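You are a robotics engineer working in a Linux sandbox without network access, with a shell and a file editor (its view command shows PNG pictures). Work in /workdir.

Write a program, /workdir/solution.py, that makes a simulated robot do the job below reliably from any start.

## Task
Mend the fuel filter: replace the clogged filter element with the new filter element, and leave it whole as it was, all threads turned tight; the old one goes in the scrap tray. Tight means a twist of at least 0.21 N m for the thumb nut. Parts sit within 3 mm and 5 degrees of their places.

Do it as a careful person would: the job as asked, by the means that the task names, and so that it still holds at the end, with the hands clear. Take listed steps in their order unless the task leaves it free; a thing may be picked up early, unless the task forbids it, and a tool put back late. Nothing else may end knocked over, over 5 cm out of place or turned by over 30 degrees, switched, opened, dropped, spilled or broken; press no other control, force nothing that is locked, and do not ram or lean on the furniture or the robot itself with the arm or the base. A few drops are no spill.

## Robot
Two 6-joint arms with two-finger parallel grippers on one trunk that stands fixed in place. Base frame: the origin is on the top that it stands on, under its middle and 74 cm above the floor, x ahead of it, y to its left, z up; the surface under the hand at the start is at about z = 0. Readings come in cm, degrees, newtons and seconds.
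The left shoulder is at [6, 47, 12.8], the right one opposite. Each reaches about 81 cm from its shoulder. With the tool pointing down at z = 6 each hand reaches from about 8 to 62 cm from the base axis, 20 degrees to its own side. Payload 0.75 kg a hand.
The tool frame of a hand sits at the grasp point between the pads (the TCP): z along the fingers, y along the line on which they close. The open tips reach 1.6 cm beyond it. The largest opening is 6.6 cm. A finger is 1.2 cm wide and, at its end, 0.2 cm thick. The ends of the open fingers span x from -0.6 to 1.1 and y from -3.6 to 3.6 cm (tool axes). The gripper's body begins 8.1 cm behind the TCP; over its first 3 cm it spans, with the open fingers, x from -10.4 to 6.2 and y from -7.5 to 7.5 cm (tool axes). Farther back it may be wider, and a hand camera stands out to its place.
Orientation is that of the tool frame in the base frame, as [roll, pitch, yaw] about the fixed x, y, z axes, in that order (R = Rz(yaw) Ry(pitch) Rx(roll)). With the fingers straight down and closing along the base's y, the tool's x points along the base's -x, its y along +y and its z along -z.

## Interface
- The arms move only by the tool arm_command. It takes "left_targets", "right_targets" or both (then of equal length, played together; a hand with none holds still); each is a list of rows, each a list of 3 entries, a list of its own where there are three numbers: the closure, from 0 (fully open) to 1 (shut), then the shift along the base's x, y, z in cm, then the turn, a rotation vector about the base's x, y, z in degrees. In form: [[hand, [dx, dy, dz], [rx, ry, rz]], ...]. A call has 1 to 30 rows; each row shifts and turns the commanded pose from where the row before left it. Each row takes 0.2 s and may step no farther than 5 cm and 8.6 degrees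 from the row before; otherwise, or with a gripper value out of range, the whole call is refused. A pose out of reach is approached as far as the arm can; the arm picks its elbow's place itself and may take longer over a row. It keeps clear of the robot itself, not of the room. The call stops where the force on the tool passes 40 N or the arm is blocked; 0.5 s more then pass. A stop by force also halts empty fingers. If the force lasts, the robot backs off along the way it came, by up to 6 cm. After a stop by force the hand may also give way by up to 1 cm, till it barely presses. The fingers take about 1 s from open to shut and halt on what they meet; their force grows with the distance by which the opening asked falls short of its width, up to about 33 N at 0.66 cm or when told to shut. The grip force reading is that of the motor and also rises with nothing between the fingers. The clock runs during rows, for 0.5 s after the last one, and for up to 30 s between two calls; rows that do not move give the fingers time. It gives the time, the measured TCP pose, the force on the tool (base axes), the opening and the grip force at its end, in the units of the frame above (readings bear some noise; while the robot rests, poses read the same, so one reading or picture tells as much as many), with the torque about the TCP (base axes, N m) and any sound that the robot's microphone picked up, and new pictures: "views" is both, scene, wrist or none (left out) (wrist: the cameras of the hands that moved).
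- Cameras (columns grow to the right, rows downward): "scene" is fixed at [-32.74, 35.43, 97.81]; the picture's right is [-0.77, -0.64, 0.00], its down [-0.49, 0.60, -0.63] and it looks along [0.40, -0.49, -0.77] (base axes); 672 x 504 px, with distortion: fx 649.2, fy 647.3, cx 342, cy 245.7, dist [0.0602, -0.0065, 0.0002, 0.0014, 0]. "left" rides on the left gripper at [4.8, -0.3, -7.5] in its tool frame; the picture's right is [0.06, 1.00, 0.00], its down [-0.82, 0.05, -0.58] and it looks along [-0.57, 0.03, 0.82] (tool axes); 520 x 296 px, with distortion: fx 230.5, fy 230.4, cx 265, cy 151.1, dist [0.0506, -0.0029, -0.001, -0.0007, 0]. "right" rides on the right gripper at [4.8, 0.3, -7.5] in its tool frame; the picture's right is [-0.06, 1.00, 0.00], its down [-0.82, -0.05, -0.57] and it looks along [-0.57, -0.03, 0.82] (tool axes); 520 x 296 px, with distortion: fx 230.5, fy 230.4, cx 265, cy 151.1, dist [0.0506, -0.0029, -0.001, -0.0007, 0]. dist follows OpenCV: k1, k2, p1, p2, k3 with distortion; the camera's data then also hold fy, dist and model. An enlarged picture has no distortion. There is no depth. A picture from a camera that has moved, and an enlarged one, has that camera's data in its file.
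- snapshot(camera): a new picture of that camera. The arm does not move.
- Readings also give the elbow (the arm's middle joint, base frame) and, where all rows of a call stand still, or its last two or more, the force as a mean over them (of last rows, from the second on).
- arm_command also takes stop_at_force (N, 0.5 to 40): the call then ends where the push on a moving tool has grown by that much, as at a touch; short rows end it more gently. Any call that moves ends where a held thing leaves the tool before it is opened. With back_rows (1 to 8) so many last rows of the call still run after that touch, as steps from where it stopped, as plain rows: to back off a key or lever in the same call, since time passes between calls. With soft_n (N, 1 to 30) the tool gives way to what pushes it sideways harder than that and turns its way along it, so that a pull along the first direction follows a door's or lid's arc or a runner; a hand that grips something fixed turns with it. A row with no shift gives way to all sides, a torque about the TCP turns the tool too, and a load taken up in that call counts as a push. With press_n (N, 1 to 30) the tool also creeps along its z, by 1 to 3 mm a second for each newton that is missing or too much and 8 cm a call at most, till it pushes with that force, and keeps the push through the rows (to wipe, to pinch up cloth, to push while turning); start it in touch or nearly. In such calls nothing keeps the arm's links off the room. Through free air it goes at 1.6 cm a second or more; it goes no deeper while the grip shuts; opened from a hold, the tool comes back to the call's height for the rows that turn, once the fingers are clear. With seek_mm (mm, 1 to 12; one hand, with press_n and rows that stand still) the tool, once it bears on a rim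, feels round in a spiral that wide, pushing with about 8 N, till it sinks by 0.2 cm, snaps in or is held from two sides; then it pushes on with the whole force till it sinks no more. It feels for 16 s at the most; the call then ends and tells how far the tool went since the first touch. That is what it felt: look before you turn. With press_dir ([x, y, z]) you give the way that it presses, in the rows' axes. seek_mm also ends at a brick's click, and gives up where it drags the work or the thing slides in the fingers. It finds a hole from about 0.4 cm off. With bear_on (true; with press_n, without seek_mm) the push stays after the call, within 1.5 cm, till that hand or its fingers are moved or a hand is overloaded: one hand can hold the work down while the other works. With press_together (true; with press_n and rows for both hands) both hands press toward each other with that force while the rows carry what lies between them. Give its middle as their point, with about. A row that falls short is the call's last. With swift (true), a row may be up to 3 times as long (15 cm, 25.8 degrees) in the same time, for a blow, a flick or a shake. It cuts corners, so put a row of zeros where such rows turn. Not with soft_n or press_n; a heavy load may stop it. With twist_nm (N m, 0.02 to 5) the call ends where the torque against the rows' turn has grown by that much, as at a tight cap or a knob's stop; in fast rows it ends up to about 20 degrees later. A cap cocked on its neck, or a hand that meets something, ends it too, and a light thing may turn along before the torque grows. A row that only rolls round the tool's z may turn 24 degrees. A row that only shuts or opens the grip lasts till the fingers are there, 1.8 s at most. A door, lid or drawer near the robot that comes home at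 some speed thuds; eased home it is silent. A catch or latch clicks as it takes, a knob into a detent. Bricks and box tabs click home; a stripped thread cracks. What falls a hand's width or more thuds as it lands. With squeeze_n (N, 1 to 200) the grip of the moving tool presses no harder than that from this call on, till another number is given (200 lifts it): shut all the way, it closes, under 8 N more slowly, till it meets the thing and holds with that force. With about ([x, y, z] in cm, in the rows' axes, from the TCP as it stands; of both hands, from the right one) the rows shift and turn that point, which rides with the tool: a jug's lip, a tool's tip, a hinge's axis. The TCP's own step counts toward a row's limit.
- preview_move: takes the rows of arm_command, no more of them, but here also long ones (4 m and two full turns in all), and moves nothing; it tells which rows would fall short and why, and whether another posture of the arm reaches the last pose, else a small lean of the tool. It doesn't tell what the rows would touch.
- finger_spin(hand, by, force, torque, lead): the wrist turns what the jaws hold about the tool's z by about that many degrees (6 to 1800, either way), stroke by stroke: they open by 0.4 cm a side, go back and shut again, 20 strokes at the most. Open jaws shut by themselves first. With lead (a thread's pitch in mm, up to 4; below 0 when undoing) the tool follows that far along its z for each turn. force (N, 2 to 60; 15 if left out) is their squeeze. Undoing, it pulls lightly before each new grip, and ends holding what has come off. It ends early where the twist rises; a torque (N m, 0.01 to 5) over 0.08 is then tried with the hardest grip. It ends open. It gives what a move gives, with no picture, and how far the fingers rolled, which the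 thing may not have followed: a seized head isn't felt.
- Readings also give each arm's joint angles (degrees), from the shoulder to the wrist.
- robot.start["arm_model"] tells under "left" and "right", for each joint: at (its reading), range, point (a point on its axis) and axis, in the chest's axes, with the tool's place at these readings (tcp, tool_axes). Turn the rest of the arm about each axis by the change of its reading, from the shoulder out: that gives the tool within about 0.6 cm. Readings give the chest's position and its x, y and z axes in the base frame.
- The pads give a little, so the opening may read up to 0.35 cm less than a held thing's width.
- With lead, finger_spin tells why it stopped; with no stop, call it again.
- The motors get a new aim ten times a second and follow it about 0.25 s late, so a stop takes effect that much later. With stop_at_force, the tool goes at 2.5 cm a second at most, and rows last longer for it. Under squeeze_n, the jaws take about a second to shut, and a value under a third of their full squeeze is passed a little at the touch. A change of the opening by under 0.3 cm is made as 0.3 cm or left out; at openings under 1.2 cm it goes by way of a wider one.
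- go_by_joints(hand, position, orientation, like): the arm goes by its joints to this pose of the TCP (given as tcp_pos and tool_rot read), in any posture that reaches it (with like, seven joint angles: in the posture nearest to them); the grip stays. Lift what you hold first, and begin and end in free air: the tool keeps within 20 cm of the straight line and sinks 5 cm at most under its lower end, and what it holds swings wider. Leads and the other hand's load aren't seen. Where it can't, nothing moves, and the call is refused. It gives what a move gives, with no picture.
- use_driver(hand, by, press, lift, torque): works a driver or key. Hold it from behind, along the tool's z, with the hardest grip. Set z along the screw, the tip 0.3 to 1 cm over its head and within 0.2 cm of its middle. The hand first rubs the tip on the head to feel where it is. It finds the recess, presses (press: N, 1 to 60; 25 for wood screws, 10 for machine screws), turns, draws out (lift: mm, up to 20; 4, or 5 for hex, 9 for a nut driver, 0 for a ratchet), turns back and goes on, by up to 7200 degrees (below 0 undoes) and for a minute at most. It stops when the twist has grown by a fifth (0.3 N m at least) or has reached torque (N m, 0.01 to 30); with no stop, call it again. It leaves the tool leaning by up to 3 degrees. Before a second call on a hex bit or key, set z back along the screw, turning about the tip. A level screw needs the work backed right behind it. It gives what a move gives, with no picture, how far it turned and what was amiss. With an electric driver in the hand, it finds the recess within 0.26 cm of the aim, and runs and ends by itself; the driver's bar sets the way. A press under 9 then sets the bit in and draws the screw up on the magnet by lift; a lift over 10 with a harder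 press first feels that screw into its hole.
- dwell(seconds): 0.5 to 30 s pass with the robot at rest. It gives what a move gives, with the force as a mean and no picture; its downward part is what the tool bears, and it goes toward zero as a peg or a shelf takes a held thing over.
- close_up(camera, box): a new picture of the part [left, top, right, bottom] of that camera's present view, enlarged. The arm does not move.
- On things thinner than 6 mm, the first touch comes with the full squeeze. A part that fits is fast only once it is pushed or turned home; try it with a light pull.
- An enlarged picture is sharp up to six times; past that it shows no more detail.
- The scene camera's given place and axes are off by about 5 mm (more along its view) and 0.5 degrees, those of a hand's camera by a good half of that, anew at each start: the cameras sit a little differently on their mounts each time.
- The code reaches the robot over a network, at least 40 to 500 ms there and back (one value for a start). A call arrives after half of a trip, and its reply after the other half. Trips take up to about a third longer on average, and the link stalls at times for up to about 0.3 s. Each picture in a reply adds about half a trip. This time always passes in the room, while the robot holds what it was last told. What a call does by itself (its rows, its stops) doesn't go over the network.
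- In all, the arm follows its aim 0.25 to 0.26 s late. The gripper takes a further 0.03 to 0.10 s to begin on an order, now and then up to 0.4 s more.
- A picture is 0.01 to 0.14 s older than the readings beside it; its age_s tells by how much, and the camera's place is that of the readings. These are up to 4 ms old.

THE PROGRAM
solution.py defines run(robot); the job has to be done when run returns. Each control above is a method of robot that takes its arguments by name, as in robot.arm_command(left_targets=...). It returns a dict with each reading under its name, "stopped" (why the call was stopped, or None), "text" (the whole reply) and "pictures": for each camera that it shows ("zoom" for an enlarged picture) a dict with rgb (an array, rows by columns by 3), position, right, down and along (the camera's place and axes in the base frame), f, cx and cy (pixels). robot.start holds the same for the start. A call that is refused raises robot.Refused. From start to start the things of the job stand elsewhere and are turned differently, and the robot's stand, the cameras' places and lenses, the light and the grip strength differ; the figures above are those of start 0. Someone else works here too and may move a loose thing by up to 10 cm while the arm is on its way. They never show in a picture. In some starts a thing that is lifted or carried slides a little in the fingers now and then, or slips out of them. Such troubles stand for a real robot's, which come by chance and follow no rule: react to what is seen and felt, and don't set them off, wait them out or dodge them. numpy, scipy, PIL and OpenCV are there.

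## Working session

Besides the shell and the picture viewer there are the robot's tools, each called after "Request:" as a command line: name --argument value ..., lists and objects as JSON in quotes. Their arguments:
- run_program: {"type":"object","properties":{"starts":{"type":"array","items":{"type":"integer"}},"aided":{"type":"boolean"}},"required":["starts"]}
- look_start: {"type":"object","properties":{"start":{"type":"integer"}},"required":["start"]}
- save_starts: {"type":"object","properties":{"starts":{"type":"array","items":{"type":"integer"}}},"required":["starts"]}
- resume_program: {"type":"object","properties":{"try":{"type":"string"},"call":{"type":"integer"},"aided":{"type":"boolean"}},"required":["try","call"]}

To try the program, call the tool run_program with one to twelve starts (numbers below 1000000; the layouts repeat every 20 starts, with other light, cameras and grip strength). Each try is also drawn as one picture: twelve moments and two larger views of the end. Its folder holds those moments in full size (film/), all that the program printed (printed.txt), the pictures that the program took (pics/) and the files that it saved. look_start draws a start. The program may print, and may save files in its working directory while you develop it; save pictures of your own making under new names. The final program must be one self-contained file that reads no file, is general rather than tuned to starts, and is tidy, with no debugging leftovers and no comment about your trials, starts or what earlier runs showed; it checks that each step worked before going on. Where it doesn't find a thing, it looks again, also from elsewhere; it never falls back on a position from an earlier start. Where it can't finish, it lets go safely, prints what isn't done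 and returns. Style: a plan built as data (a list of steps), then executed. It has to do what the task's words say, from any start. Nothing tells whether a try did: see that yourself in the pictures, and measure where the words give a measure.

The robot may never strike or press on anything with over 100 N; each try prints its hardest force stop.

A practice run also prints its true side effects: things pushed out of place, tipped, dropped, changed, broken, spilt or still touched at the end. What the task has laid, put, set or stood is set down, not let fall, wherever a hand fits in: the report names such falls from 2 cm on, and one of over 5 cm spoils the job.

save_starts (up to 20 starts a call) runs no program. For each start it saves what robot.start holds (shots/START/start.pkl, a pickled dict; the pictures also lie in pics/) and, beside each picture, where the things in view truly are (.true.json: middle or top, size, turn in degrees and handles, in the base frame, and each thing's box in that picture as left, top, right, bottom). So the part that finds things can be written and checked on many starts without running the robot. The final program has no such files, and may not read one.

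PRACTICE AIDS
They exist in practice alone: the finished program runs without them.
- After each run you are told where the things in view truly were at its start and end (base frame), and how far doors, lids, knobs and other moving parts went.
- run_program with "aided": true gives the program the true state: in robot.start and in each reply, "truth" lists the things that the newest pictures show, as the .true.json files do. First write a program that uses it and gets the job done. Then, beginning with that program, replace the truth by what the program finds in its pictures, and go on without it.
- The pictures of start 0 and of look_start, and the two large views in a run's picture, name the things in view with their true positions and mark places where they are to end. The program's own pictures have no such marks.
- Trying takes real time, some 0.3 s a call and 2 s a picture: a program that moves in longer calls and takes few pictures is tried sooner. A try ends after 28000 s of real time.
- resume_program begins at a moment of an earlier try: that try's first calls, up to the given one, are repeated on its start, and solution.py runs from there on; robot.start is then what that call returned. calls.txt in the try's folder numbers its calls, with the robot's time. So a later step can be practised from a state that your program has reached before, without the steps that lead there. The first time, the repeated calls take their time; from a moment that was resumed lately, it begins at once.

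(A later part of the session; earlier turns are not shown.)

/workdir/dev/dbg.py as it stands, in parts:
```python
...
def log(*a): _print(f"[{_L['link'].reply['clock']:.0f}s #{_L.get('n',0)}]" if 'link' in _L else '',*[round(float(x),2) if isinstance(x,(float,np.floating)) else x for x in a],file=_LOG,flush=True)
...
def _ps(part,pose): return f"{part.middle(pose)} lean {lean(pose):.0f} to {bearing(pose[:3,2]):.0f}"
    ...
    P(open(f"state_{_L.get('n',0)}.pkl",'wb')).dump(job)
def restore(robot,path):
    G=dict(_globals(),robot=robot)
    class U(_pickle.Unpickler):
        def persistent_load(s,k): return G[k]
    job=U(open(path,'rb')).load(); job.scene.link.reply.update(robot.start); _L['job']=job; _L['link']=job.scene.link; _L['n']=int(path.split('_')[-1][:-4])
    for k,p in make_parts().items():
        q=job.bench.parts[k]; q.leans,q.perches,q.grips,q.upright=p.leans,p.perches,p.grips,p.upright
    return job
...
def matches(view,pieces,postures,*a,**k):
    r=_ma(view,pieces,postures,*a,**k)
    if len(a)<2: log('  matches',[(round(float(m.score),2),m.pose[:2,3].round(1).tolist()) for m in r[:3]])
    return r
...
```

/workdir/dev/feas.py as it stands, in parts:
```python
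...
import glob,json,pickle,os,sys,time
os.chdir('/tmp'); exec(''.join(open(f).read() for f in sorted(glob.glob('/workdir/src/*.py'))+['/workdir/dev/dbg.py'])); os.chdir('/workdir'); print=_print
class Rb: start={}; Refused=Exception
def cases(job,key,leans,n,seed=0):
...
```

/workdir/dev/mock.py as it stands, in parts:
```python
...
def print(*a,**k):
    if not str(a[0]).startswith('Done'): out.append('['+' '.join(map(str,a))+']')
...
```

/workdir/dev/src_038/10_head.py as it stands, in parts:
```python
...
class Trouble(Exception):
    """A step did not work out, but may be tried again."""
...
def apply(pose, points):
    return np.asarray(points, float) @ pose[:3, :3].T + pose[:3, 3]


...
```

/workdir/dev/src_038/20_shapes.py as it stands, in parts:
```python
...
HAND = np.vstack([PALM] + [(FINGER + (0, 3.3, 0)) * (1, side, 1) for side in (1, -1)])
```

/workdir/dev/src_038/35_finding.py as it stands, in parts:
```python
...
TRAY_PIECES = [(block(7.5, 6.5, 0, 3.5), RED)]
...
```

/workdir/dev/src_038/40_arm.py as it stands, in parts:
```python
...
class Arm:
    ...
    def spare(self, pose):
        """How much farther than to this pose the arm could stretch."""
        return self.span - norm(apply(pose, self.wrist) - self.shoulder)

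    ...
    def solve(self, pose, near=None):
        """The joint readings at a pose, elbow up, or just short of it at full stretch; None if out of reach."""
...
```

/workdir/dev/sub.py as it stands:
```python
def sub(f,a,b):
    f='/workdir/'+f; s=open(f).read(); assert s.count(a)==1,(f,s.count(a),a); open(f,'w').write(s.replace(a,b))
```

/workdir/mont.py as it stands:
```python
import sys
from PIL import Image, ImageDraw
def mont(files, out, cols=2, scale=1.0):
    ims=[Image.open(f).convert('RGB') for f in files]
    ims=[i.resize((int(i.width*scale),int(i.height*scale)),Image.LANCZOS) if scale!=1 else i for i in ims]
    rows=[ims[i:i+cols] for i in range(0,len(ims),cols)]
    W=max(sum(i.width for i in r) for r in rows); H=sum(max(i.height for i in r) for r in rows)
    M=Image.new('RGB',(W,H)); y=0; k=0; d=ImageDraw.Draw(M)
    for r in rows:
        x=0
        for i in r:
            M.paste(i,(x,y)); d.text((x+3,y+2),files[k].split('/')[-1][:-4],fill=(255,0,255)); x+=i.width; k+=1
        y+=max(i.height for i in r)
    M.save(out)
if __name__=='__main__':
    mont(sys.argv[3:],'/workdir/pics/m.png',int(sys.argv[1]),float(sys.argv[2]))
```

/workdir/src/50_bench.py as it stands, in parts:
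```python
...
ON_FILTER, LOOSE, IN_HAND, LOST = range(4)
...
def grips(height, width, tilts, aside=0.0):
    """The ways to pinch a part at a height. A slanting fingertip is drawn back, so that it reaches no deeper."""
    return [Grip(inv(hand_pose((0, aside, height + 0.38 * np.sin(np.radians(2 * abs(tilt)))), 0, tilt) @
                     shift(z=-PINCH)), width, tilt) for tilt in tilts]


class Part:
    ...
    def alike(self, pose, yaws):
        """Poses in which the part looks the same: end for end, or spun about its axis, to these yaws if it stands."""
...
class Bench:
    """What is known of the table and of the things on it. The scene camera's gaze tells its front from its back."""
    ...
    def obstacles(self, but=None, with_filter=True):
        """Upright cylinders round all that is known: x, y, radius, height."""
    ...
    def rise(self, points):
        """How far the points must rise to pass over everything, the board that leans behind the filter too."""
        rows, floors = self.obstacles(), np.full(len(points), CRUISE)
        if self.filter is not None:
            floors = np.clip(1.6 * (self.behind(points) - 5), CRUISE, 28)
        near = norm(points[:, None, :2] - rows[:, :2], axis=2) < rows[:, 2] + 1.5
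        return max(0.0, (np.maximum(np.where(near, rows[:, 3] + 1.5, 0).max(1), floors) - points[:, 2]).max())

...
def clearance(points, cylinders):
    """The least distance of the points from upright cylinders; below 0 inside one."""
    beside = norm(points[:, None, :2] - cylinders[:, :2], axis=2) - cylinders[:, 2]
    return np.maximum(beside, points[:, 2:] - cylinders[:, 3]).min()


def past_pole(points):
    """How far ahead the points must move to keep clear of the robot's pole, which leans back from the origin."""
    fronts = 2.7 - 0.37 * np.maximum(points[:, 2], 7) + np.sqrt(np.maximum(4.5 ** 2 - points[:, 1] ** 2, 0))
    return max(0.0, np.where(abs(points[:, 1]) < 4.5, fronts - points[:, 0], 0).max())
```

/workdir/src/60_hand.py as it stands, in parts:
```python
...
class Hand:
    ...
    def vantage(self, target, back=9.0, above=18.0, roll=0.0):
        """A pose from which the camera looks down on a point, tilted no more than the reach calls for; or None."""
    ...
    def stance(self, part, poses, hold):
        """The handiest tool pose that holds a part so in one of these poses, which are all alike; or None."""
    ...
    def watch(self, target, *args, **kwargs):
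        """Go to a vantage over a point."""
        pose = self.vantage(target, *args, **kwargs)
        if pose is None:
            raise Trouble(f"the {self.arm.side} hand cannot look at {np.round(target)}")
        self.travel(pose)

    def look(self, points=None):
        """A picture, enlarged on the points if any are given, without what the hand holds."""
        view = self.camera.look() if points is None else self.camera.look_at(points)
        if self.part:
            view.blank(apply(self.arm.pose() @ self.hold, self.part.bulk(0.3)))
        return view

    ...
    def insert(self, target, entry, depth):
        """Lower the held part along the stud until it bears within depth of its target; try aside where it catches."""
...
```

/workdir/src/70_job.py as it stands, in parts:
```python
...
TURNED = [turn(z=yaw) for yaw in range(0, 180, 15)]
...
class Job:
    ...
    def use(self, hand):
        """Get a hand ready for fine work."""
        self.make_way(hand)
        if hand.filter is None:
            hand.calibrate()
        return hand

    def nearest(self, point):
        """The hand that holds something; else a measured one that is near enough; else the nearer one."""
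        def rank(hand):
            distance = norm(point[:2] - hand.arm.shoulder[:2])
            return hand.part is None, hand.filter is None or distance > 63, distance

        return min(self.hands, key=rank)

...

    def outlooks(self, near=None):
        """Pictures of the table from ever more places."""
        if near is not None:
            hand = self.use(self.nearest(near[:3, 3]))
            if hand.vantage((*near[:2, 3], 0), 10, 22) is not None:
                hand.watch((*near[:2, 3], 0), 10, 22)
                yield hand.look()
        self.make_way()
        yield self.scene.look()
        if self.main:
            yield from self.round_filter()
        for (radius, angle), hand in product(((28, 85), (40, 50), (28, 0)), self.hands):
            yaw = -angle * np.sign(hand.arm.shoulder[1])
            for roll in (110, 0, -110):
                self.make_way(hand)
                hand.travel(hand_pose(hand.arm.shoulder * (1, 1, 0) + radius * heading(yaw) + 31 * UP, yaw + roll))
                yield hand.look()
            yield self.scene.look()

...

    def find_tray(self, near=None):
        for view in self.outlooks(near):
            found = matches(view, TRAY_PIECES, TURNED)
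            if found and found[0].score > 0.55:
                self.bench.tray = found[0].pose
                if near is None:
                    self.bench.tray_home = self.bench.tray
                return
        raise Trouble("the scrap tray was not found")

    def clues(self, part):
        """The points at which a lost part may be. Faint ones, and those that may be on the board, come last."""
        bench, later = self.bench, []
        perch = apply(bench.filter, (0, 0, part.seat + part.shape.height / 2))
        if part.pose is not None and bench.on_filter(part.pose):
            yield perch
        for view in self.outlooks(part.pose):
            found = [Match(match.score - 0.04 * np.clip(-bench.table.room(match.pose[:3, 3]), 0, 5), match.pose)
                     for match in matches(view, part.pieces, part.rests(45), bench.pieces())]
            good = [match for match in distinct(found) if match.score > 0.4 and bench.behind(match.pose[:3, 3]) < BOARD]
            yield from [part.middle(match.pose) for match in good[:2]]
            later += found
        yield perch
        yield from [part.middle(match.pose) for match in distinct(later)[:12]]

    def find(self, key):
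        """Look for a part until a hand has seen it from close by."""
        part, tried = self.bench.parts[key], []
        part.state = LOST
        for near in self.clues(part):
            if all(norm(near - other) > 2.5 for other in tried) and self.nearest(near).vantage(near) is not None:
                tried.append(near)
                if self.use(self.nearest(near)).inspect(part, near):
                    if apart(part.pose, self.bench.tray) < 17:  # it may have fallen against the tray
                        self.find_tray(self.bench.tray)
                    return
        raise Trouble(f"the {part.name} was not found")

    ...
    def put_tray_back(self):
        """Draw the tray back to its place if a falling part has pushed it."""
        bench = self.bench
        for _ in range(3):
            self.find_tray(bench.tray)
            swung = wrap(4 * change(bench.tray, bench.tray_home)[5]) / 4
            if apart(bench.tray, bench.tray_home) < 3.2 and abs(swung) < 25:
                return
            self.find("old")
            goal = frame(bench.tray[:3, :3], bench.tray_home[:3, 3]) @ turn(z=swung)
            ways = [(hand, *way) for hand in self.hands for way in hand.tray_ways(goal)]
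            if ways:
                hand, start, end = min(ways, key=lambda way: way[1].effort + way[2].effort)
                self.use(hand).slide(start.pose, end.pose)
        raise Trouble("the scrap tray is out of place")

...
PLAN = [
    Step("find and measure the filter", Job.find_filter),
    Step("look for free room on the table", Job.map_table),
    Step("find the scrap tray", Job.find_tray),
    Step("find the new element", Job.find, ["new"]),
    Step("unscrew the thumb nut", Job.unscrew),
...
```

Request:
run_program --starts '[19,39,40,79,211,213,216,219,228,231,241,226]' --aided true

```text
start 19: the program ran to its end; ended at 946 s after 558 calls; force stops 0; side effects: none; picture: runs/045_start19/film.png
truly, at the start (base frame, cm): new filter element middle [11.2, 18.9, 4.1], turned -102.0 degrees; filter cover middle [13.0, 5.0, 9.7], turned 90.0 degrees; thumb nut middle [13.0, 5.0, 13.5], turned 90.0 degrees; scrap top [10.0, -16.0, 0.4], turned 90.0 degrees; ball bearing middle [36.6, 1.0, 0.7], turned 83.0 degrees; scrap tray middle [10.0, -16.0, 1.8], turned 90.0 degrees; valve pack middle [10.6, -31.0, 1.1], turned 0.0 degrees
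truly, at the end (base frame, cm): new filter element middle [13.0, 5.0, 5.9], turned -103.0 degrees; filter cover middle [12.9, 5.0, 9.7], turned 81.0 degrees; thumb nut middle [13.0, 5.0, 13.5], turned -133.0 degrees; clogged filter element middle [9.7, -17.3, 4.5], turned 95.0 degrees; scrap top [10.0, -15.9, 0.4], turned 90.0 degrees; valve pack middle [10.6, -31.0, 1.1], turned 0.0 degrees
set the cover aside: the cover slipped out of the fingers
Done: the filter is whole and tight with the new element, and the old one is in the scrap tray.

start 39: the program ran to its end; ended at 848 s after 528 calls; force stops 0; side effects: none; picture: runs/045_start39/film.png
truly, at the start (base frame, cm): new filter element middle [11.2, 18.9, 4.1], turned -102.0 degrees; filter cover middle [13.0, 5.0, 9.7], turned 90.0 degrees; thumb nut middle [13.0, 5.0, 13.5], turned 90.0 degrees; scrap top [10.0, -16.0, 0.4], turned 90.0 degrees; ball bearing middle [36.6, 1.0, 0.7], turned 83.0 degrees; scrap tray middle [10.0, -16.0, 1.8], turned 90.0 degrees
truly, at the end (base frame, cm): new filter element middle [13.0, 5.0, 5.9], turned -103.0 degrees; filter cover middle [13.0, 5.1, 9.7], turned 85.0 degrees; thumb nut middle [13.0, 5.0, 13.5], turned -121.0 degrees; clogged filter element middle [9.9, -15.9, 4.5], turned 91.0 degrees; scrap top [10.0, -15.9, 0.4], turned 90.0 degrees; valve pack middle [10.6, -31.0, 1.1], turned 0.0 degrees
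Done: the filter is whole and tight with the new element, and the old one is in the scrap tray.

start 40: the program ran to its end; ended at 760 s after 471 calls; force stops 0; side effects: none; picture: runs/045_start40/film.png
truly, at the start (base frame, cm): new filter element middle [12.9, -23.5, 4.1], turned -125.0 degrees; filter cover middle [12.0, -10.0, 9.7], turned -90.0 degrees; thumb nut middle [12.0, -10.0, 13.5], turned -90.0 degrees; scrap top [15.0, 11.0, 0.4], turned -90.0 degrees; leaflet middle [40.3, -6.0, 13.3], turned -72.0 degrees; duct tape middle [44.0, -65.0, 2.4], turned -30.0 degrees; valve pack middle [14.4, 26.0, 1.1], turned 180.0 degrees
truly, at the end (base frame, cm): filter cover middle [12.0, -10.0, 9.7], turned -84.0 degrees; thumb nut middle [12.0, -10.0, 13.5], turned 56.0 degrees; clogged filter element middle [15.0, 9.4, 4.5], turned -134.0 degrees; scrap top [15.0, 11.0, 0.4], turned -90.0 degrees; duct tape middle [44.0, -65.0, 2.4], turned -30.0 degrees; valve pack middle [14.4, 26.0, 1.1], turned 180.0 degrees
Done: the filter is whole and tight with the new element, and the old one is in the scrap tray.

start 79: the program ran to its end; ended at 787 s after 502 calls; force stops 0; side effects: none; picture: runs/045_start79/film.png
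truly, at the start (base frame, cm): new filter element middle [11.2, 18.9, 4.1], turned -102.0 degrees; filter cover middle [13.0, 5.0, 9.7], turned 90.0 degrees; thumb nut middle [13.0, 5.0, 13.5], turned 90.0 degrees; scrap top [10.0, -16.0, 0.4], turned 90.0 degrees; ball bearing middle [36.6, 1.0, 0.7], turned 83.0 degrees; scrap tray middle [10.0, -16.0, 1.8], turned 90.0 degrees; valve pack middle [10.6, -31.0, 1.1], turned 0.0 degrees
truly, at the end (base frame, cm): new filter element middle [13.0, 5.0, 5.9], turned -103.0 degrees; filter cover middle [13.0, 5.0, 9.7], turned 84.0 degrees; thumb nut middle [13.0, 5.0, 13.5], turned -118.0 degrees; clogged filter element middle [9.6, -17.5, 4.5], turned 95.0 degrees; scrap top [10.0, -16.0, 0.4], turned 90.0 degrees; valve pack middle [10.6, -31.0, 1.1], turned 0.0 degrees
Done: the filter is whole and tight with the new element, and the old one is in the scrap tray.

start 211: the program ran to its end; ended at 748 s after 483 calls; force stops 0; side effects: none; picture: runs/045_start211/film.png
truly, at the start (base frame, cm): new filter element middle [36.9, -11.9, 4.1], turned 90.0 degrees; filter cover middle [27.0, 5.0, 9.7], turned -90.0 degrees; thumb nut middle [27.0, 5.0, 13.5], turned -90.0 degrees; scrap top [30.0, 26.0, 0.4], turned -90.0 degrees; scrap tray middle [30.0, 26.0, 1.8], turned -90.0 degrees; valve pack middle [29.4, 41.0, 1.1], turned 180.0 degrees; leaflet middle [58.4, 8.2, 13.3], turned -86.0 degrees; ball bearing middle [3.4, 9.0, 0.7], turned -97.0 degrees
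truly, at the end (base frame, cm): filter cover middle [26.9, 5.0, 9.7], turned -87.0 degrees; thumb nut middle [27.0, 5.0, 13.5], turned 58.0 degrees; clogged filter element middle [29.4, 24.2, 4.5], turned -100.0 degrees; scrap top [30.0, 26.0, 0.4], turned -90.0 degrees; valve pack middle [29.4, 41.0, 1.1], turned 180.0 degrees; scrap tray middle [30.0, 26.0, 1.8], turned -90.0 degrees; duct tape middle [59.0, -50.0, 2.4], turned -30.0 degrees
Done: the filter is whole and tight with the new element, and the old one is in the scrap tray.

start 213: the program ran to its end; ended at 1066 s after 527 calls; force stops 0; side effects: none; picture: runs/045_start213/film.png
truly, at the start (base frame, cm): new filter element middle [21.4, -22.8, 4.1], turned 126.0 degrees; filter cover middle [12.0, -10.0, 9.7], turned -90.0 degrees; thumb nut middle [12.0, -10.0, 13.5], turned -90.0 degrees; scrap top [15.0, 11.0, 0.4], turned -90.0 degrees; leaflet middle [42.2, -13.7, 13.3], turned -102.0 degrees; duct tape middle [44.0, -65.0, 2.4], turned -30.0 degrees; valve pack middle [14.4, 26.0, 1.1], turned 180.0 degrees
truly, at the end (base frame, cm): filter cover middle [12.0, -10.0, 9.7], turned -52.0 degrees; thumb nut middle [12.0, -10.0, 13.5], turned 85.0 degrees; clogged filter element middle [15.5, 9.4, 4.5], turned -87.0 degrees; scrap top [15.0, 11.0, 0.4], turned -90.0 degrees; duct tape middle [44.0, -65.0, 2.4], turned -30.0 degrees; valve pack middle [14.4, 26.0, 1.1], turned 180.0 degrees; leaflet middle [42.2, -13.7, 13.3], turned -102.0 degrees
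set the thumb nut aside: the thumb nut slipped out of the fingers
set the cover aside: the cover slipped out of the fingers
Done: the filter is whole and tight with the new element, and the old one is in the scrap tray.

start 216: the program ran to its end; ended at 806 s after 533 calls; force stops 0; side effects: none; picture: runs/045_start216/film.png
truly, at the start (base frame, cm): new filter element middle [10.9, -24.4, 4.1], turned -32.0 degrees; filter cover middle [12.0, -10.0, 9.7], turned -90.0 degrees; thumb nut middle [12.0, -10.0, 13.5], turned -90.0 degrees; scrap top [15.0, 11.0, 0.4], turned -90.0 degrees; duct tape middle [44.0, -65.0, 2.4], turned -30.0 degrees; valve pack middle [14.4, 26.0, 1.1], turned 180.0 degrees
truly, at the end (base frame, cm): filter cover middle [12.1, -10.0, 9.7], turned -88.0 degrees; thumb nut middle [12.0, -10.0, 13.5], turned 74.0 degrees; clogged filter element middle [15.1, 9.5, 4.5], turned -120.0 degrees; scrap top [15.0, 11.0, 0.4], turned -90.0 degrees; duct tape middle [44.0, -65.0, 2.4], turned -30.0 degrees; valve pack middle [14.4, 26.0, 1.1], turned 180.0 degrees
set the cover aside: the cover slipped out of the fingers
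Done: the filter is whole and tight with the new element, and the old one is in the scrap tray.

start 219: the program ran to its end; ended at 1164 s after 686 calls; force stops 0; side effects: none; picture: runs/045_start219/film.png
truly, at the start (base frame, cm): new filter element middle [11.2, 18.9, 4.1], turned -102.0 degrees; filter cover middle [13.0, 5.0, 9.7], turned 90.0 degrees; thumb nut middle [13.0, 5.0, 13.5], turned 90.0 degrees; scrap top [10.0, -16.0, 0.4], turned 90.0 degrees; valve pack middle [10.6, -31.0, 1.1], turned 0.0 degrees; ball bearing middle [36.6, 1.0, 0.7], turned 83.0 degrees
truly, at the end (base frame, cm): filter cover middle [13.0, 5.1, 9.7], turned 84.0 degrees; thumb nut middle [13.0, 5.0, 13.5], turned -136.0 degrees; clogged filter element middle [9.6, -14.5, 4.5], turned 94.0 degrees; scrap top [10.0, -16.0, 0.4], turned 90.0 degrees; valve pack middle [10.6, -31.0, 1.1], turned 0.0 degrees
put the new element in: the new element slipped out of the fingers
put the new element in: the new element slipped out of the fingers
put the new element in: the new element slipped out of the fingers
start the thumb nut on its thread: the thumb nut slipped out of the fingers
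Done: the filter is whole and tight with the new element, and the old one is in the scrap tray.

start 228: the program ran to its end; ended at 824 s after 514 calls; force stops 0; side effects: none; picture: runs/045_start228/film.png
truly, at the start (base frame, cm): new filter element middle [21.5, -24.3, 4.1], turned 32.0 degrees; filter cover middle [12.0, -10.0, 9.7], turned -90.0 degrees; thumb nut middle [12.0, -10.0, 13.5], turned -90.0 degrees; scrap top [15.0, 11.0, 0.4], turned -90.0 degrees; leaflet middle [40.3, -16.1, 13.3], turned -91.0 degrees; valve pack middle [14.4, 26.0, 1.1], turned 180.0 degrees
truly, at the end (base frame, cm): new filter element middle [12.0, -10.0, 5.9], turned 61.0 degrees; filter cover middle [12.1, -10.0, 9.7], turned -111.0 degrees; thumb nut middle [12.0, -10.0, 13.5], turned 54.0 degrees; clogged filter element middle [15.1, 9.7, 4.5], turned -90.0 degrees; scrap top [15.0, 11.1, 0.4], turned -90.0 degrees; duct tape middle [44.0, -65.0, 2.4], turned -30.0 degrees; valve pack middle [14.4, 26.0, 1.1], turned 180.0 degrees; leaflet middle [40.3, -16.1, 13.3], turned -91.0 degrees
put the cover on: the cover is not where it was
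start the thumb nut on its thread: the thumb nut slipped out of the fingers
Done: the filter is whole and tight with the new element, and the old one is in the scrap tray.

start 231: the program ran to its end; ended at 877 s after 532 calls; force stops 0; side effects: none; picture: runs/045_start231/film.png
truly, at the start (base frame, cm): new filter element middle [36.9, -11.9, 4.1], turned 90.0 degrees; filter cover middle [27.0, 5.0, 9.7], turned -90.0 degrees; thumb nut middle [27.0, 5.0, 13.5], turned -90.0 degrees; scrap top [30.0, 26.0, 0.4], turned -90.0 degrees; scrap tray middle [30.0, 26.0, 1.8], turned -90.0 degrees; valve pack middle [29.4, 41.0, 1.1], turned 180.0 degrees; leaflet middle [58.4, 8.2, 13.3], turned -86.0 degrees; duct tape middle [59.0, -50.0, 2.4], turned -30.0 degrees; ball bearing middle [3.4, 9.0, 0.7], turned -97.0 degrees
truly, at the end (base frame, cm): filter cover middle [26.9, 5.0, 9.7], turned -93.0 degrees; thumb nut middle [27.0, 5.0, 13.5], turned 59.0 degrees; clogged filter element middle [29.6, 27.2, 4.5], turned -80.0 degrees; scrap top [30.0, 26.0, 0.4], turned -90.0 degrees; valve pack middle [29.4, 41.0, 1.1], turned 180.0 degrees; scrap tray middle [30.0, 26.0, 1.8], turned -90.0 degrees; duct tape middle [59.0, -50.0, 2.4], turned -30.0 degrees
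set the cover aside: the cover slipped out of the fingers
Done: the filter is whole and tight with the new element, and the old one is in the scrap tray.

start 241: the program ran to its end; ended at 738 s after 424 calls; force stops 0; side effects: none; picture: runs/045_start241/film.png
truly, at the start (base frame, cm): new filter element middle [37.2, -13.5, 4.1], turned -56.0 degrees; filter cover middle [27.0, 5.0, 9.7], turned -90.0 degrees; thumb nut middle [27.0, 5.0, 13.5], turned -90.0 degrees; scrap top [30.0, 26.0, 0.4], turned -90.0 degrees; scrap tray middle [30.0, 26.0, 1.8], turned -90.0 degrees; valve pack middle [29.4, 41.0, 1.1], turned 180.0 degrees; leaflet middle [59.1, -1.4, 13.3], turned -94.0 degrees; ball bearing middle [3.4, 9.0, 0.7], turned -97.0 degrees
truly, at the end (base frame, cm): filter cover middle [26.9, 5.0, 9.7], turned -92.0 degrees; thumb nut middle [2.4, 6.1, 1.7], turned 32.0 degrees; clogged filter element middle [29.7, 26.9, 4.5], turned -66.0 degrees; scrap top [30.0, 26.0, 0.4], turned -90.0 degrees; valve pack middle [29.4, 41.0, 1.1], turned 180.0 degrees; scrap tray middle [30.0, 26.0, 1.8], turned -90.0 degrees; duct tape middle [59.0, -50.0, 2.4], turned -30.0 degrees
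start the thumb nut on its thread: the thumb nut is not where it was
start the thumb nut on its thread: the thumb nut slipped out of the fingers
start the thumb nut on its thread: no hand can move the thumb nut
start the thumb nut on its thread: no hand can move the thumb nut
start the thumb nut on its thread: no hand can move the thumb nut
start the thumb nut on its thread: no hand can move the thumb nut
start the thumb nut on its thread: no hand can move the thumb nut
start the thumb nut on its thread: no hand can move the thumb nut
Not done: start the thumb nut on its thread; turn the thumb nut tight; see that the scrap tray is in its place

start 226: the program ran to its end; ended at 1060 s after 618 calls; force stops 0; side effects: ws scrap was pushed out of place; picture: runs/045_start226/film.png
truly, at the start (base frame, cm): new filter element middle [26.2, -13.5, 4.1], turned 47.0 degrees; filter cover middle [27.0, 5.0, 9.7], turned -90.0 degrees; thumb nut middle [27.0, 5.0, 13.5], turned -90.0 degrees; scrap top [30.0, 26.0, 0.4], turned -90.0 degrees; scrap tray middle [30.0, 26.0, 1.8], turned -90.0 degrees; leaflet middle [54.5, 0.1, 13.3], turned -82.0 degrees; valve pack middle [29.4, 41.0, 1.1], turned 180.0 degrees; ball bearing middle [3.4, 9.0, 0.7], turned -97.0 degrees
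truly, at the end (base frame, cm): filter cover middle [27.0, 5.0, 9.7], turned -96.0 degrees; thumb nut middle [27.0, 5.0, 13.5], turned 60.0 degrees; clogged filter element middle [28.6, 25.3, 4.5], turned -93.0 degrees; scrap top [28.1, 23.6, 0.4], turned -121.0 degrees; valve pack middle [29.4, 41.0, 1.1], turned 180.0 degrees; scrap tray middle [28.1, 23.6, 1.8], turned -121.0 degrees; duct tape middle [59.0, -50.0, 2.4], turned -30.0 degrees
put the new element in: the new element slipped out of the fingers
start the thumb nut on its thread: the thumb nut sits askew in the fingers
Done: the filter is whole and tight with the new element, and the old one is in the scrap tray.
```

```bash
cd /workdir && sed 's/  */ /g' runs/045_start226/log.txt | grep -E 'tray \[|PRINT|STOP|=====|TRUTH moved (scrap \[|new)|inspected|next move' | sed -n '8,40p' | cut -c1-170; echo; sed 's/  */ /g' runs/045_start241/log.txt | grep -E 'PRINT|judge|inspected|released' | tail -14 | head -9 | cut -c1-170; ls runs/045_start241/pics | tail -4; python3 mont.py 3 0.8 $(ls runs/045_start241/pics/*.png | tail -3)
```

```text
[265s #124] next move thumb nut left grip tilt 0 w 3.1 to [13.5 3. 0.9] lean 0 to 0 goal cpu 0.2
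[296s #143] ===== set the cover aside
[296s #143] next move cover left grip tilt 0 w 3.1 to [13.5 13.5 2.9] lean 0 to 0 goal cpu 0.6
[349s #180] ===== put the clogged element in the scrap tray
[353s #182] tray [30. 26.1 0. ] 90.0 [[30.0, 26.0, 0.4], -90.0]
[353s #182] next move clogged element left grip tilt 0 w 5.3 to [30. 27.6 4.5] lean 0 to 0 goal cpu 1.3
[419s #225] tray [30.3 25.5 0. ] 90.0 [[30.0, 26.0, 0.4], -90.0]
[419s #226] ===== put the new element in
[419s #226] next move new element right grip tilt 20 w 5.3 to [27.05 5.24 5.9 ] lean 0 to 0 goal cpu 0.7
[459s #250] STOPPED arm_command stopped in row 8 (right hand): the held thing left the tool; the commanded pose is now the measured one
[461s #251] PRINT put the new element in: the new element slipped out of the fingers
[463s #253] TRUTH moved new filter element [ 26.2 -13.5 4.1] -> [27.1 -8.9 4.1] tilt 0
[478s #259] inspected new element [27. -8.4 4.1] True [27.06 -8.64 4.1 ] lean 0 to -158 true [27.1, -8.9, 4.1] tilt 0 yaw 61.0
[478s #259] next move new element left grip tilt 20 w 5.3 to [27.05 5.24 5.9 ] lean 0 to 0 goal cpu 0.8
[577s #329] TRUTH moved new filter element [26.9 4.9 19.6] -> [27. 5. 5.9] tilt 0
[577s #329] ===== put the cover on
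[577s #329] next move cover left grip tilt 0 w 3.1 to [27.05 5.24 9.7 ] lean 0 to 0 goal cpu 0.6
[644s #381] ===== start the thumb nut on its thread
[644s #381] next move thumb nut left grip tilt 0 w 3.1 to [27.05 5.24 14.8 ] lean 0 to 0 goal cpu 0.5
[699s #416] PRINT start the thumb nut on its thread: the thumb nut sits askew in the fingers
[699s #416] next move thumb nut left grip tilt None w 3.1 to [15. -6. 0.9] lean 0 to 0 STOP cpu 6.8
[749s #438] inspected thumb nut [14.92 -6.21 0.9 ] True [14.9 -6.18 0.9 ] lean 2 to -19 true [14.4, -5.9, 0.9] tilt 0 yaw -96.0
[749s #438] next move thumb nut left grip tilt 0 w 3.1 to [27.05 5.24 14.8 ] lean 0 to 0 goal cpu 0.5
[818s #478] ===== turn the thumb nut tight
[988s #578] ===== see that the scrap tray is in its place
[993s #580] tray [30. 25.5 0. ] 90.0 [[30.0, 26.0, 0.4], -90.0]
[1009s #588] inspected clogged element [30. 27. 4.1] True [29.98 27.54 4.5 ] lean 0 to -52 true [29.5, 27.7, 4.5] tilt 0 yaw -62.0
[1016s #590] tray [30.9 26.1 0. ] 90.0 [[30.0, 26.0, 0.4], -90.0]
[1052s #615] TRUTH moved scrap [30. 26. 0.4] -> [28.1 23.6 0.4] tilt None
[1052s #615] TRUTH moved scrap tray [30. 26. 1.8] -> [28.1 23.6 1.8] tilt 0
[1052s #615] tray [28.2 23.4 0. ] 60.0 [[28.1, 23.6, 0.4], -121.0]
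[1052s #615] ===== set down what the hands hold
[1052s #615] ===== take the hands away

[626s #384] inspected thumb nut [12.3 -1.5 1.61] True [12.5 -1.69 0.9 ] lean 1 to 35 true [12.5, -1.9, 0.9] tilt 0 yaw -99.0
[676s #411] released thumb nut 3 [18.94 0.36 14.02] lean 1 to 98
[676s #411] PRINT start the thumb nut on its thread: the thumb nut slipped out of the fingers
[696s #420] judge [1.94 6.17 1.61] lean 89 to 79 score 0.42 [0.24, 0.57, 0.31]
[696s #420] judge [2.08 6.25 0.9 ] lean 0 to -40 score 0.41 [0.36, 0.42, 0.42]
[696s #420] judge [2.33 6.81 1.61] lean 90 to -125 score 0.41 [0.35, 0.46, 0.36]
[696s #420] inspected thumb nut [2.4 5.7 1.61] True [1.94 6.17 1.61] lean 89 to 79 true [2.4, 6.1, 1.7] tilt 141 yaw 32.0
[696s #420] PRINT start the thumb nut on its thread: no hand can move the thumb nut
[696s #420] PRINT start the thumb nut on its thread: no hand can move the thumb nut
463_zoom.json
463_zoom.png
466_zoom.json
466_zoom.png
```

View /workdir/pics/m.png

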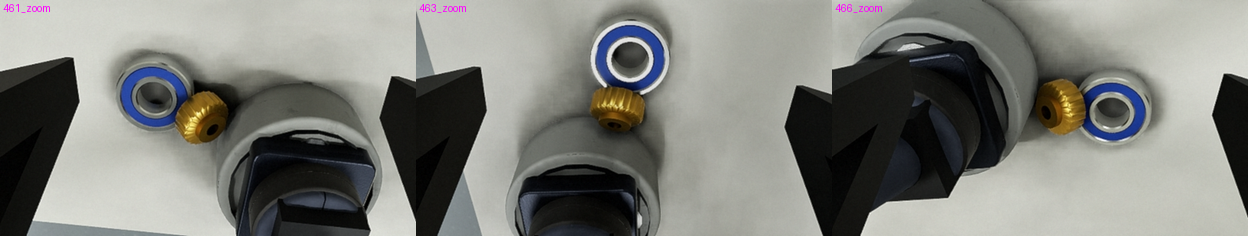

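```bash
cd /workdir && sed 's/  */ /g' runs/045_start226/log.txt | sed -n '/find the scrap tray/,/find the new/p' | cut -c1-170; for d in runs/045*; do grep -m1 ' tray \[' $d/log.txt | sed 's/  */ /g'; done; ls runs/045_start226/pics | grep scene | head -6
```

```text
[61s #23] ===== find the scrap tray
[67s #24] travel left [27.98 47.02 32. ] tilt 0 j6 -1 err [-0.22 -0.17 0.33 0.08 -0.56 -0.86]
[67s #25] matches [(0.59, [29.1, 23.1]), (0.5, [32.1, 20.4]), (0.44, [28.2, 27.0])]
[67s #25] ===== find the new element
[397s #209] tray [ 9.6 -15.3 0. ] 90.0 [[10.0, -16.0, 0.4], 90.0]
[321s #179] tray [30. 25.5 0. ] 90.0 [[30.0, 26.0, 0.4], -90.0]
[457s #187] tray [15. 10.8 0. ] 90.0 [[15.0, 11.0, 0.4], -90.0]
[329s #193] tray [14.1 11.1 0. ] 90.0 [[15.0, 11.0, 0.4], -90.0]
[338s #182] tray [ 9.6 -15.3 0. ] 90.0 [[10.0, -16.0, 0.4], 90.0]
[353s #182] tray [30. 26.1 0. ] 90.0 [[30.0, 26.0, 0.4], -90.0]
[332s #173] tray [14.4 10.8 0. ] 90.0 [[15.0, 11.0, 0.4], -90.0]
[358s #179] tray [30.3 25.2 0. ] 90.0 [[30.0, 26.0, 0.4], -90.0]
[352s #191] tray [29.4 25.5 0. ] 90.0 [[30.0, 26.0, 0.4], -90.0]
[341s #185] tray [ 9.6 -15.6 0. ] 90.0 [[10.0, -16.0, 0.4], 90.0]
[304s #163] tray [14.4 10.8 0. ] 90.0 [[15.0, 11.0, 0.4], -90.0]
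[312s #172] tray [ 9.6 -15.3 0. ] 90.0 [[10.0, -16.0, 0.4], 90.0]
000_scene.json
000_scene.png
004_scene.json
004_scene.png
034_scene.json
034_scene.png
```

```bash
cd /workdir && python3 - <<'E'
import re,glob,numpy as np
rows=[]
for f in sorted(glob.glob('runs/03[0-8]*/log.txt')+glob.glob('runs/04[2-5]*/log.txt')):
    L=open(f).read().split('\n')
    for i,l in enumerate(L):
        m=re.search(r'\]  tray \[([^\]]*)\] (\S+) \[(.*)\]',l)
        if not m: continue
        t=eval('['+m[3]+']'); s=re.search(r'matches \[\(([\d.]+)',L[i-1]); n=sum('matches' in x for x in L[i-3:i])
        if t[0] and s: rows.append((float(s[1]),round(float(np.linalg.norm(np.array(m[1].split(),float)[:2]-t[0][:2])),1),abs((float(m[2])-t[1]+90)%180-90),n,f[5:17]))
rows.sort(); print(len(rows)); print(rows[:14]); print(np.percentile([r[0] for r in rows],[10,50,90])); print(sorted(rows,key=lambda r:-r[1])[:6]); print(sorted(rows,key=lambda r:-r[2])[:6])
E
```

```text
224
[(0.55, 0.2, 0.0, 1, '033_start107'), (0.55, 0.8, 0.0, 1, '043_start79/'), (0.56, 0.1, 0.0, 1, '043_start49/'), (0.56, 0.3, 0.0, 1, '035_start214'), (0.56, 0.5, 0.0, 1, '043_start42/'), (0.56, 0.6, 0.0, 1, '044_start41/'), (0.56, 0.6, 2.0, 2, '044_start40/'), (0.56, 0.8, 0.0, 1, '043_start42/'), (0.56, 0.9, 0.0, 1, '033_start105'), (0.56, 1.0, 0.0, 1, '038_start252'), (0.57, 0.1, 0.0, 1, '033_start106'), (0.57, 0.2, 1.0, 1, '045_start226'), (0.57, 0.3, 0.0, 1, '043_start42/'), (0.57, 0.4, 0.0, 1, '033_start108')]
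[0.58 0.62 0.87]
[(0.6, 1.7, 0.0, 2, '036_start216'), (0.86, 1.5, 0.0, 1, '038_start245'), (0.57, 1.4, 0.0, 1, '036_start225'), (0.57, 1.4, 0.0, 1, '038_start245'), (0.6, 1.4, 0.0, 2, '045_start216'), (0.6, 1.4, 0.0, 2, '045_start216')]
[(0.63, 1.1, 15.0, 2, '033_start102'), (0.56, 0.6, 2.0, 2, '044_start40/'), (0.61, 0.8, 2.0, 2, '044_start40/'), (0.62, 0.8, 2.0, 2, '044_start40/'), (0.57, 0.2, 1.0, 1, '045_start226'), (0.57, 0.6, 1.0, 1, '043_start49/')]
```

```bash
cd /workdir && python3 - <<'E'
import sys,re; sys.path.insert(0,'/workdir/dev')
from sub import sub
s=open('src/70_job.py').read(); a=s.index('    def find_tray'); b=s.index('    def clues')
s=s[:a]+'''    def sees_tray(self, view):
        found = [match for match in matches(view, TRAY_PIECES, TURNED) if match.score > 0.45]
        if found:
            self.bench.tray = found[0].pose
        return bool(found)

    def find_tray(self):
        """Find the tray, and measure its pose from above."""
        bench = self.bench
        for view in self.outlooks(bench.tray):
            if self.sees_tray(view) and any(map(self.sees_tray, self.from_above(bench.tray))):
                if bench.tray_home is None:
                    bench.tray_home = bench.tray
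                return
        raise Trouble("the scrap tray was not found")

'''+s[b:]
s=s.replace('self.find_tray(self.bench.tray)','self.find_tray()').replace('self.find_tray(bench.tray)','self.find_tray()')
open('src/70_job.py','w').write(s)
sub('src/70_job.py','''    def outlooks(self, near=None):
        """Pictures of the table from ever more places."""
        if near is not None:
            hand = self.use(self.nearest(near[:3, 3]))
            if hand.vantage((*near[:2, 3], 0), 10, 22) is not None:
                hand.watch((*near[:2, 3], 0), 10, 22)
                yield hand.look()
''','''    def from_above(self, place):
        """A picture of the table round a place, if a hand can take one."""
        hand = self.use(self.nearest(place[:3, 3]))
        if hand.vantage((*place[:2, 3], 0), 10, 22) is not None:
            hand.watch((*place[:2, 3], 0), 10, 22)
            yield hand.look()

    def outlooks(self, near=None):
        """Pictures of the table from ever more places."""
        if near is not None:
            yield from self.from_above(near)
''')
s=open('dev/dbg.py').read()
s+='''
PLAN[:]=[st._replace(action=getattr(Job,st.action.__name__)) for st in PLAN]
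'''
s=s.replace("def restore(robot,path):","def restore(robot,path):\n    Bench.rear=1")
open('dev/dbg.py','w').write(s)
E
cat dev/feas.py | tail -n +13; ls runs/045_start241/state_*
```

```text
    return out
if __name__=='__main__':
  for path in sys.argv[2:]:
    job=restore(Rb,path); b=job.bench; line=path.split('/')[1]
    for key,leans in (('nut',[90]),('cover',[90]),('new',[90])):
        p=b.parts[key]; st=p.state,p.pose; R=[]
        for spot,l,pose in cases(job,key,leans,int(sys.argv[1])):
            p.state,p.pose=LOOSE,pose
            R.append(min([s.effort for h in job.hands for A in [h.alike(p,pose)] for g in p.grips for s in [h.stance(p,A,g.hold)] if s],default=np.inf))
        p.state,p.pose=st; R=np.array(R); line+=f' | {key}{leans[0]:.0f} {np.isinf(R).mean():.2f} {((R>15)&~np.isinf(R)).mean():.2f}'
    print(line,flush=True)
runs/045_start241/state_0.pkl
runs/045_start241/state_133.pkl
runs/045_start241/state_152.pkl
runs/045_start241/state_16.pkl
runs/045_start241/state_189.pkl
runs/045_start241/state_23.pkl
runs/045_start241/state_235.pkl
runs/045_start241/state_25.pkl
runs/045_start241/state_315.pkl
runs/045_start241/state_370.pkl
runs/045_start241/state_420.pkl
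runs/045_start241/state_45.pkl
```

```bash
cd /workdir && cat > /tmp/q.py <<'E'
exec(open('/workdir/dev/feas.py').read().split("if __name__")[0])
job=restore(Rb,'runs/045_start241/state_420.pkl'); b=job.bench; p=b.parts['nut']; print(p.state,_ps(p,p.pose), b.fixtures)
for h in job.hands:
    A=h.alike(p,p.pose); print(h.arm.side,[(g.tilt,round(s.effort,1)) for g in p.grips for s in [h.stance(p,A,g.hold)] if s])
h=job.hands[0]; A=h.alike(p,p.pose); ob=b.obstacles(p)
for g in p.grips[::2]:
    T=A@inv(g.hold); T=T[T[:,2,2]<-.47]
    if len(T): t=T[0]; pts=apply(t,HAND); print(g.tilt,len(T),t[:3,3].round(0),'gap',round(clearance(pts,ob),1),'pole',round(past_pole(pts),1),'spare',round(h.arm.spare(t),1),'ik',h.arm.solve(t), 'lift pole', round(past_pole(pts+(0,0,b.rise(pts))),1))
E
python3 /tmp/q.py; timeout 500 python3 dev/feas.py 60 runs/045_start241/state_370.pkl runs/045_start40/state_3[0-9][0-9].pkl
```

```text
1 [1.94 6.17 1.61] lean 89 to 79 [(0.0, 0.0, 4.5, 8.0), (np.float64(5.981199521504058), np.float64(46.99239623980845), 8.0, 14.0), (np.float64(6.018799518496058), np.float64(-47.00759624019245), 8.0, 14.0)]
left []
right []
-150 3 [2. 5. 2.] gap -2.4 pole 11.6 spare 1.0 ik None lift pole 8.2
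-130 5 [2. 5. 3.] gap -1.8 pole 11.5 spare 5.4 ik [ 97.15  49.45  60.52  -2.62 109.45  -6.76] lift pole 8.3
-110 5 [2. 6. 3.] gap -0.8 pole 9.8 spare 11.3 ik [96.59 33.41 82.9  -1.38 83.16 -6.82] lift pole 6.5
-90 5 [2. 6. 3.] gap 0.8 pole 5.6 spare 18.3 ik [ 95.72  19.84 103.25   0.23  56.44  -8.1 ] lift pole 2.3
-70 5 [2. 7. 3.] gap 2.0 pole 4.3 spare 25.8 ik [ 94.47   9.84 121.74   4.91  28.15 -13.02] lift pole 0.9
-50 5 [2. 7. 3.] gap 2.1 pole 0.0 spare 33.0 ik None lift pole 0.0
-30 3 [2. 8. 2.] gap 2.1 pole 0.0 spare 38.1 ik None lift pole 0.0
30 3 [2. 8. 2.] gap 2.1 pole 0.0 spare 38.1 ik None lift pole 0.0
50 5 [2. 7. 3.] gap 2.1 pole 0.0 spare 33.0 ik None lift pole 0.0
70 5 [2. 7. 3.] gap 2.0 pole 3.6 spare 25.9 ik [ 94.48   9.83 121.78   4.97  28.04 166.94] lift pole 0.2
90 5 [2. 6. 3.] gap 0.8 pole 10.1 spare 18.3 ik [ 95.73  19.81 103.29   0.25  56.33 171.89] lift pole 6.8
110 5 [2. 6. 3.] gap -1.0 pole 11.6 spare 11.3 ik None lift pole 8.3
130 5 [2. 5. 3.] gap -1.8 pole 11.5 spare 5.4 ik None lift pole 9.1
150 3 [2. 5. 2.] gap -2.4 pole 11.6 spare 1.0 ik None lift pole 10.1
90 5 [2. 6. 3.] gap -2.5 pole 5.8 spare 18.2 ik [ 95.76  20.07 102.88   0.19  56.52 -98.05] lift pole 2.6
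045_start241 | nut90 0.00 0.02 | cover90 0.03 0.07 | new90 0.02 0.00
045_start40 | nut90 0.17 0.12 | cover90 0.05 0.02 | new90 0.05 0.00
045_start40 | nut90 0.17 0.12 | cover90 0.05 0.02 | new90 0.05 0.00
```

```bash
cd /workdir && python3 - <<'E'
import re,glob,numpy as np,collections
C=collections.defaultdict(list)
for f in sorted(glob.glob('runs/0[34]*/log.txt')):
    if '037_' in f: continue
    L=open(f).read().split('\n')
    for i,l in enumerate(L):
        m=re.search(r'released (.*) 3 \[([^\]]*)\]',l)
        if not m or 'slipped' not in L[i+1]: continue
        r=np.array(m[2].split(),float)
        for x in L[i:]:
            t=re.search(r'inspected '+m[1]+r'.*true \[([^\]]*)\] tilt (\d+)',x)
            if t: p=np.array(eval(t[1])); C[m[1]].append(f"{r[2]:.0f}>{np.linalg.norm((p-r)[:2]):.0f}cm/{t[2]}"+('F' if p[2]>5.2 else '')); break
for k,v in C.items(): print(k,len(v),' '.join(v))
E
cat > /tmp/q.py <<'E'
exec(open('/workdir/dev/feas.py').read().split("if __name__")[0])
job=restore(Rb,sys.argv[1]); b=job.bench
for key,l in (('nut',0),('nut',90),('nut',180),('cover',90),('cover',139.4),('cover',180),('new',90)):
    p=b.parts[key]; st=p.state,p.pose; bad=[]; n=0
    for spot,l,pose in cases(job,key,[l],70,1):
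        if norm(spot-b.filter[:3,3])>26: continue
        p.state,p.pose=LOOSE,pose; n+=1
        if not any(h.stance(p,A,g.hold) for h in job.hands for A in [h.alike(p,pose)] for g in p.grips): bad.append(f"({spot[0]:.0f},{spot[1]:.0f})")
    p.state,p.pose=st; print(key,l,len(bad),'/',n,*bad,flush=True)
E
(timeout 550 python3 /tmp/q.py runs/045_start241/state_370.pkl > /tmp/a.txt 2>&1 & timeout 550 python3 /tmp/q.py $(ls runs/045_start40/state_3[0-9][0-9].pkl | tail -1) > /tmp/b.txt 2>&1; wait); cat /tmp/a.txt /tmp/b.txt
```

```text
clogged element 4 9>0cm/0F 10>1cm/0F 12>1cm/0F 16>1cm/0F
new element 13 7>0cm/0 9>1cm/0 10>2cm/0 10>2cm/0 20>10cm/90 12>2cm/0 9>1cm/0 20>5cm/0 14>1cm/0 16>1cm/0 20>11cm/90 14>3cm/0 18>4cm/0
thumb nut 18 16>33cm/90 4>0cm/0 4>1cm/0 4>0cm/0 18>12cm/90 12>15cm/180 11>6cm/0 11>11cm/90 17>40cm/180 5>1cm/90 4>1cm/0 4>14cm/0F 11>0cm/0 16>19cm/180 11>6cm/0 4>1cm/0 4>1cm/0 14>18cm/141
cover 9 12>3cm/0 15>18cm/90 14>11cm/180 5>1cm/0 12>1cm/0F 12>1cm/0F 17>4cm/0 12>1cm/0F 13>2cm/0
nut 0 0 / 63
nut 90 1 / 63 (24,9)
nut 180 0 / 63
cover 90 0 / 61
cover 139.4 0 / 61
cover 180 0 / 61
new 90 0 / 61
nut 0 5 / 62 (2,-6) (-10,-3) (-9,-3) (-7,3) (-10,-2)
nut 90 7 / 63 (8,-6) (2,-6) (-8,-9) (1,-7) (-10,-3) (-9,-3) (-1,-6)
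nut 180 6 / 62 (2,-6) (1,-7) (-10,-3) (-9,-3) (-7,3) (-10,-2)
cover 90 3 / 61 (-10,-3) (-9,-3) (-10,-2)
cover 139.4 6 / 60 (-9,-8) (-10,-3) (-9,-3) (-5,-10) (-10,-2) (-12,-10)
cover 180 3 / 60 (-10,-3) (-9,-3) (-10,-2)
new 90 5 / 61 (1,-7) (-10,-3) (-9,-3) (-7,3) (-10,-2)
```

```bash
cd /workdir && ls && ls src dev runs | head -150 && wc -l src/* && cat clean.sh build.sh
```

```text
__pycache__
build.sh
clean.sh
dev
mont.py
pics
runs
shots
solution.py
src
start0
dev:
__pycache__
at.sh
cal.py
clean_039.py
dbg.py
err.py
exp1.py
exp10.py
exp11.py
exp2.py
exp3.py
exp4.py
exp5.py
exp6.py
exp7.py
exp8.py
exp9.py
feas.py
geo.pkl
geo.py
geo2.py
lay.py
lg.sh
lgs.sh
lib.py
lib0.py
maps.py
mk.sh
mock.py
plot.py
pole.py
refit.py
res9.py
src_029
src_034
src_038
stage.py
stage2.py
sub.py
t1.py
t10.py
t2.py
t3.py
t4.py
t5.py
t6.py
t7.py
t8.py
t9.py
tbare.py
tcls.py
tfind.py
trk.py

runs:
002_start1
003_start15
004_start0
005_start10
006_start9
007_start10
008_start10
009_start9
010_start9
011_start9
012_start9
013_start9
014_start9
015_start9
016_start0
016_start5
017_start9
018_start9
019_start9
020_start9
021_start9
022_start9
024_start0
025_start0
026_start0
027_start0
027_start2
027_start9
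028_start0
028_start2
028_start9
029_start40
029_start41
029_start43
029_start44
029_start45
029_start46
029_start47
029_start48
029_start50
029_start51
029_start53
029_start59
030_start47
031_start0
032_start44
032_start48
033_start100
033_start101
033_start102
033_start103
033_start104
033_start105
033_start106
033_start107
033_start108
033_start109
033_start43
033_start44
034_start104
034_start109
035_start200
035_start201
035_start210
035_start211
035_start212
035_start213
035_start214
035_start215
035_start216
035_start217
035_start218
035_start219
036_start216
036_start222
036_start223
036_start224
036_start225
036_start226
036_start227
036_start228
036_start229
036_start231
036_start236
036_start239
037_start225
037_start226
037_start229
038_start228
038_start240
038_start241
038_start242
038_start243
038_start244
  119 src/10_head.py
  159 src/20_shapes.py
  149 src/30_vision.py
  149 src/35_finding.py
  195 src/40_arm.py
  107 src/45_eyes.py
  179 src/50_bench.py
  381 src/60_hand.py
   91 src/65_nut.py
  337 src/70_job.py
 1866 total
cd /workdir; python3 - <<'P'
import glob
open('solution.py','w').write('\n\n\n'.join(open(f).read().strip('\n') for f in sorted(glob.glob('src/*.py')))+'\n')
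P
python3 -m py_compile solution.py
cd /workdir; cat src/*.py dev/dbg.py "$@" > solution.py; python3 -m py_compile solution.py
```

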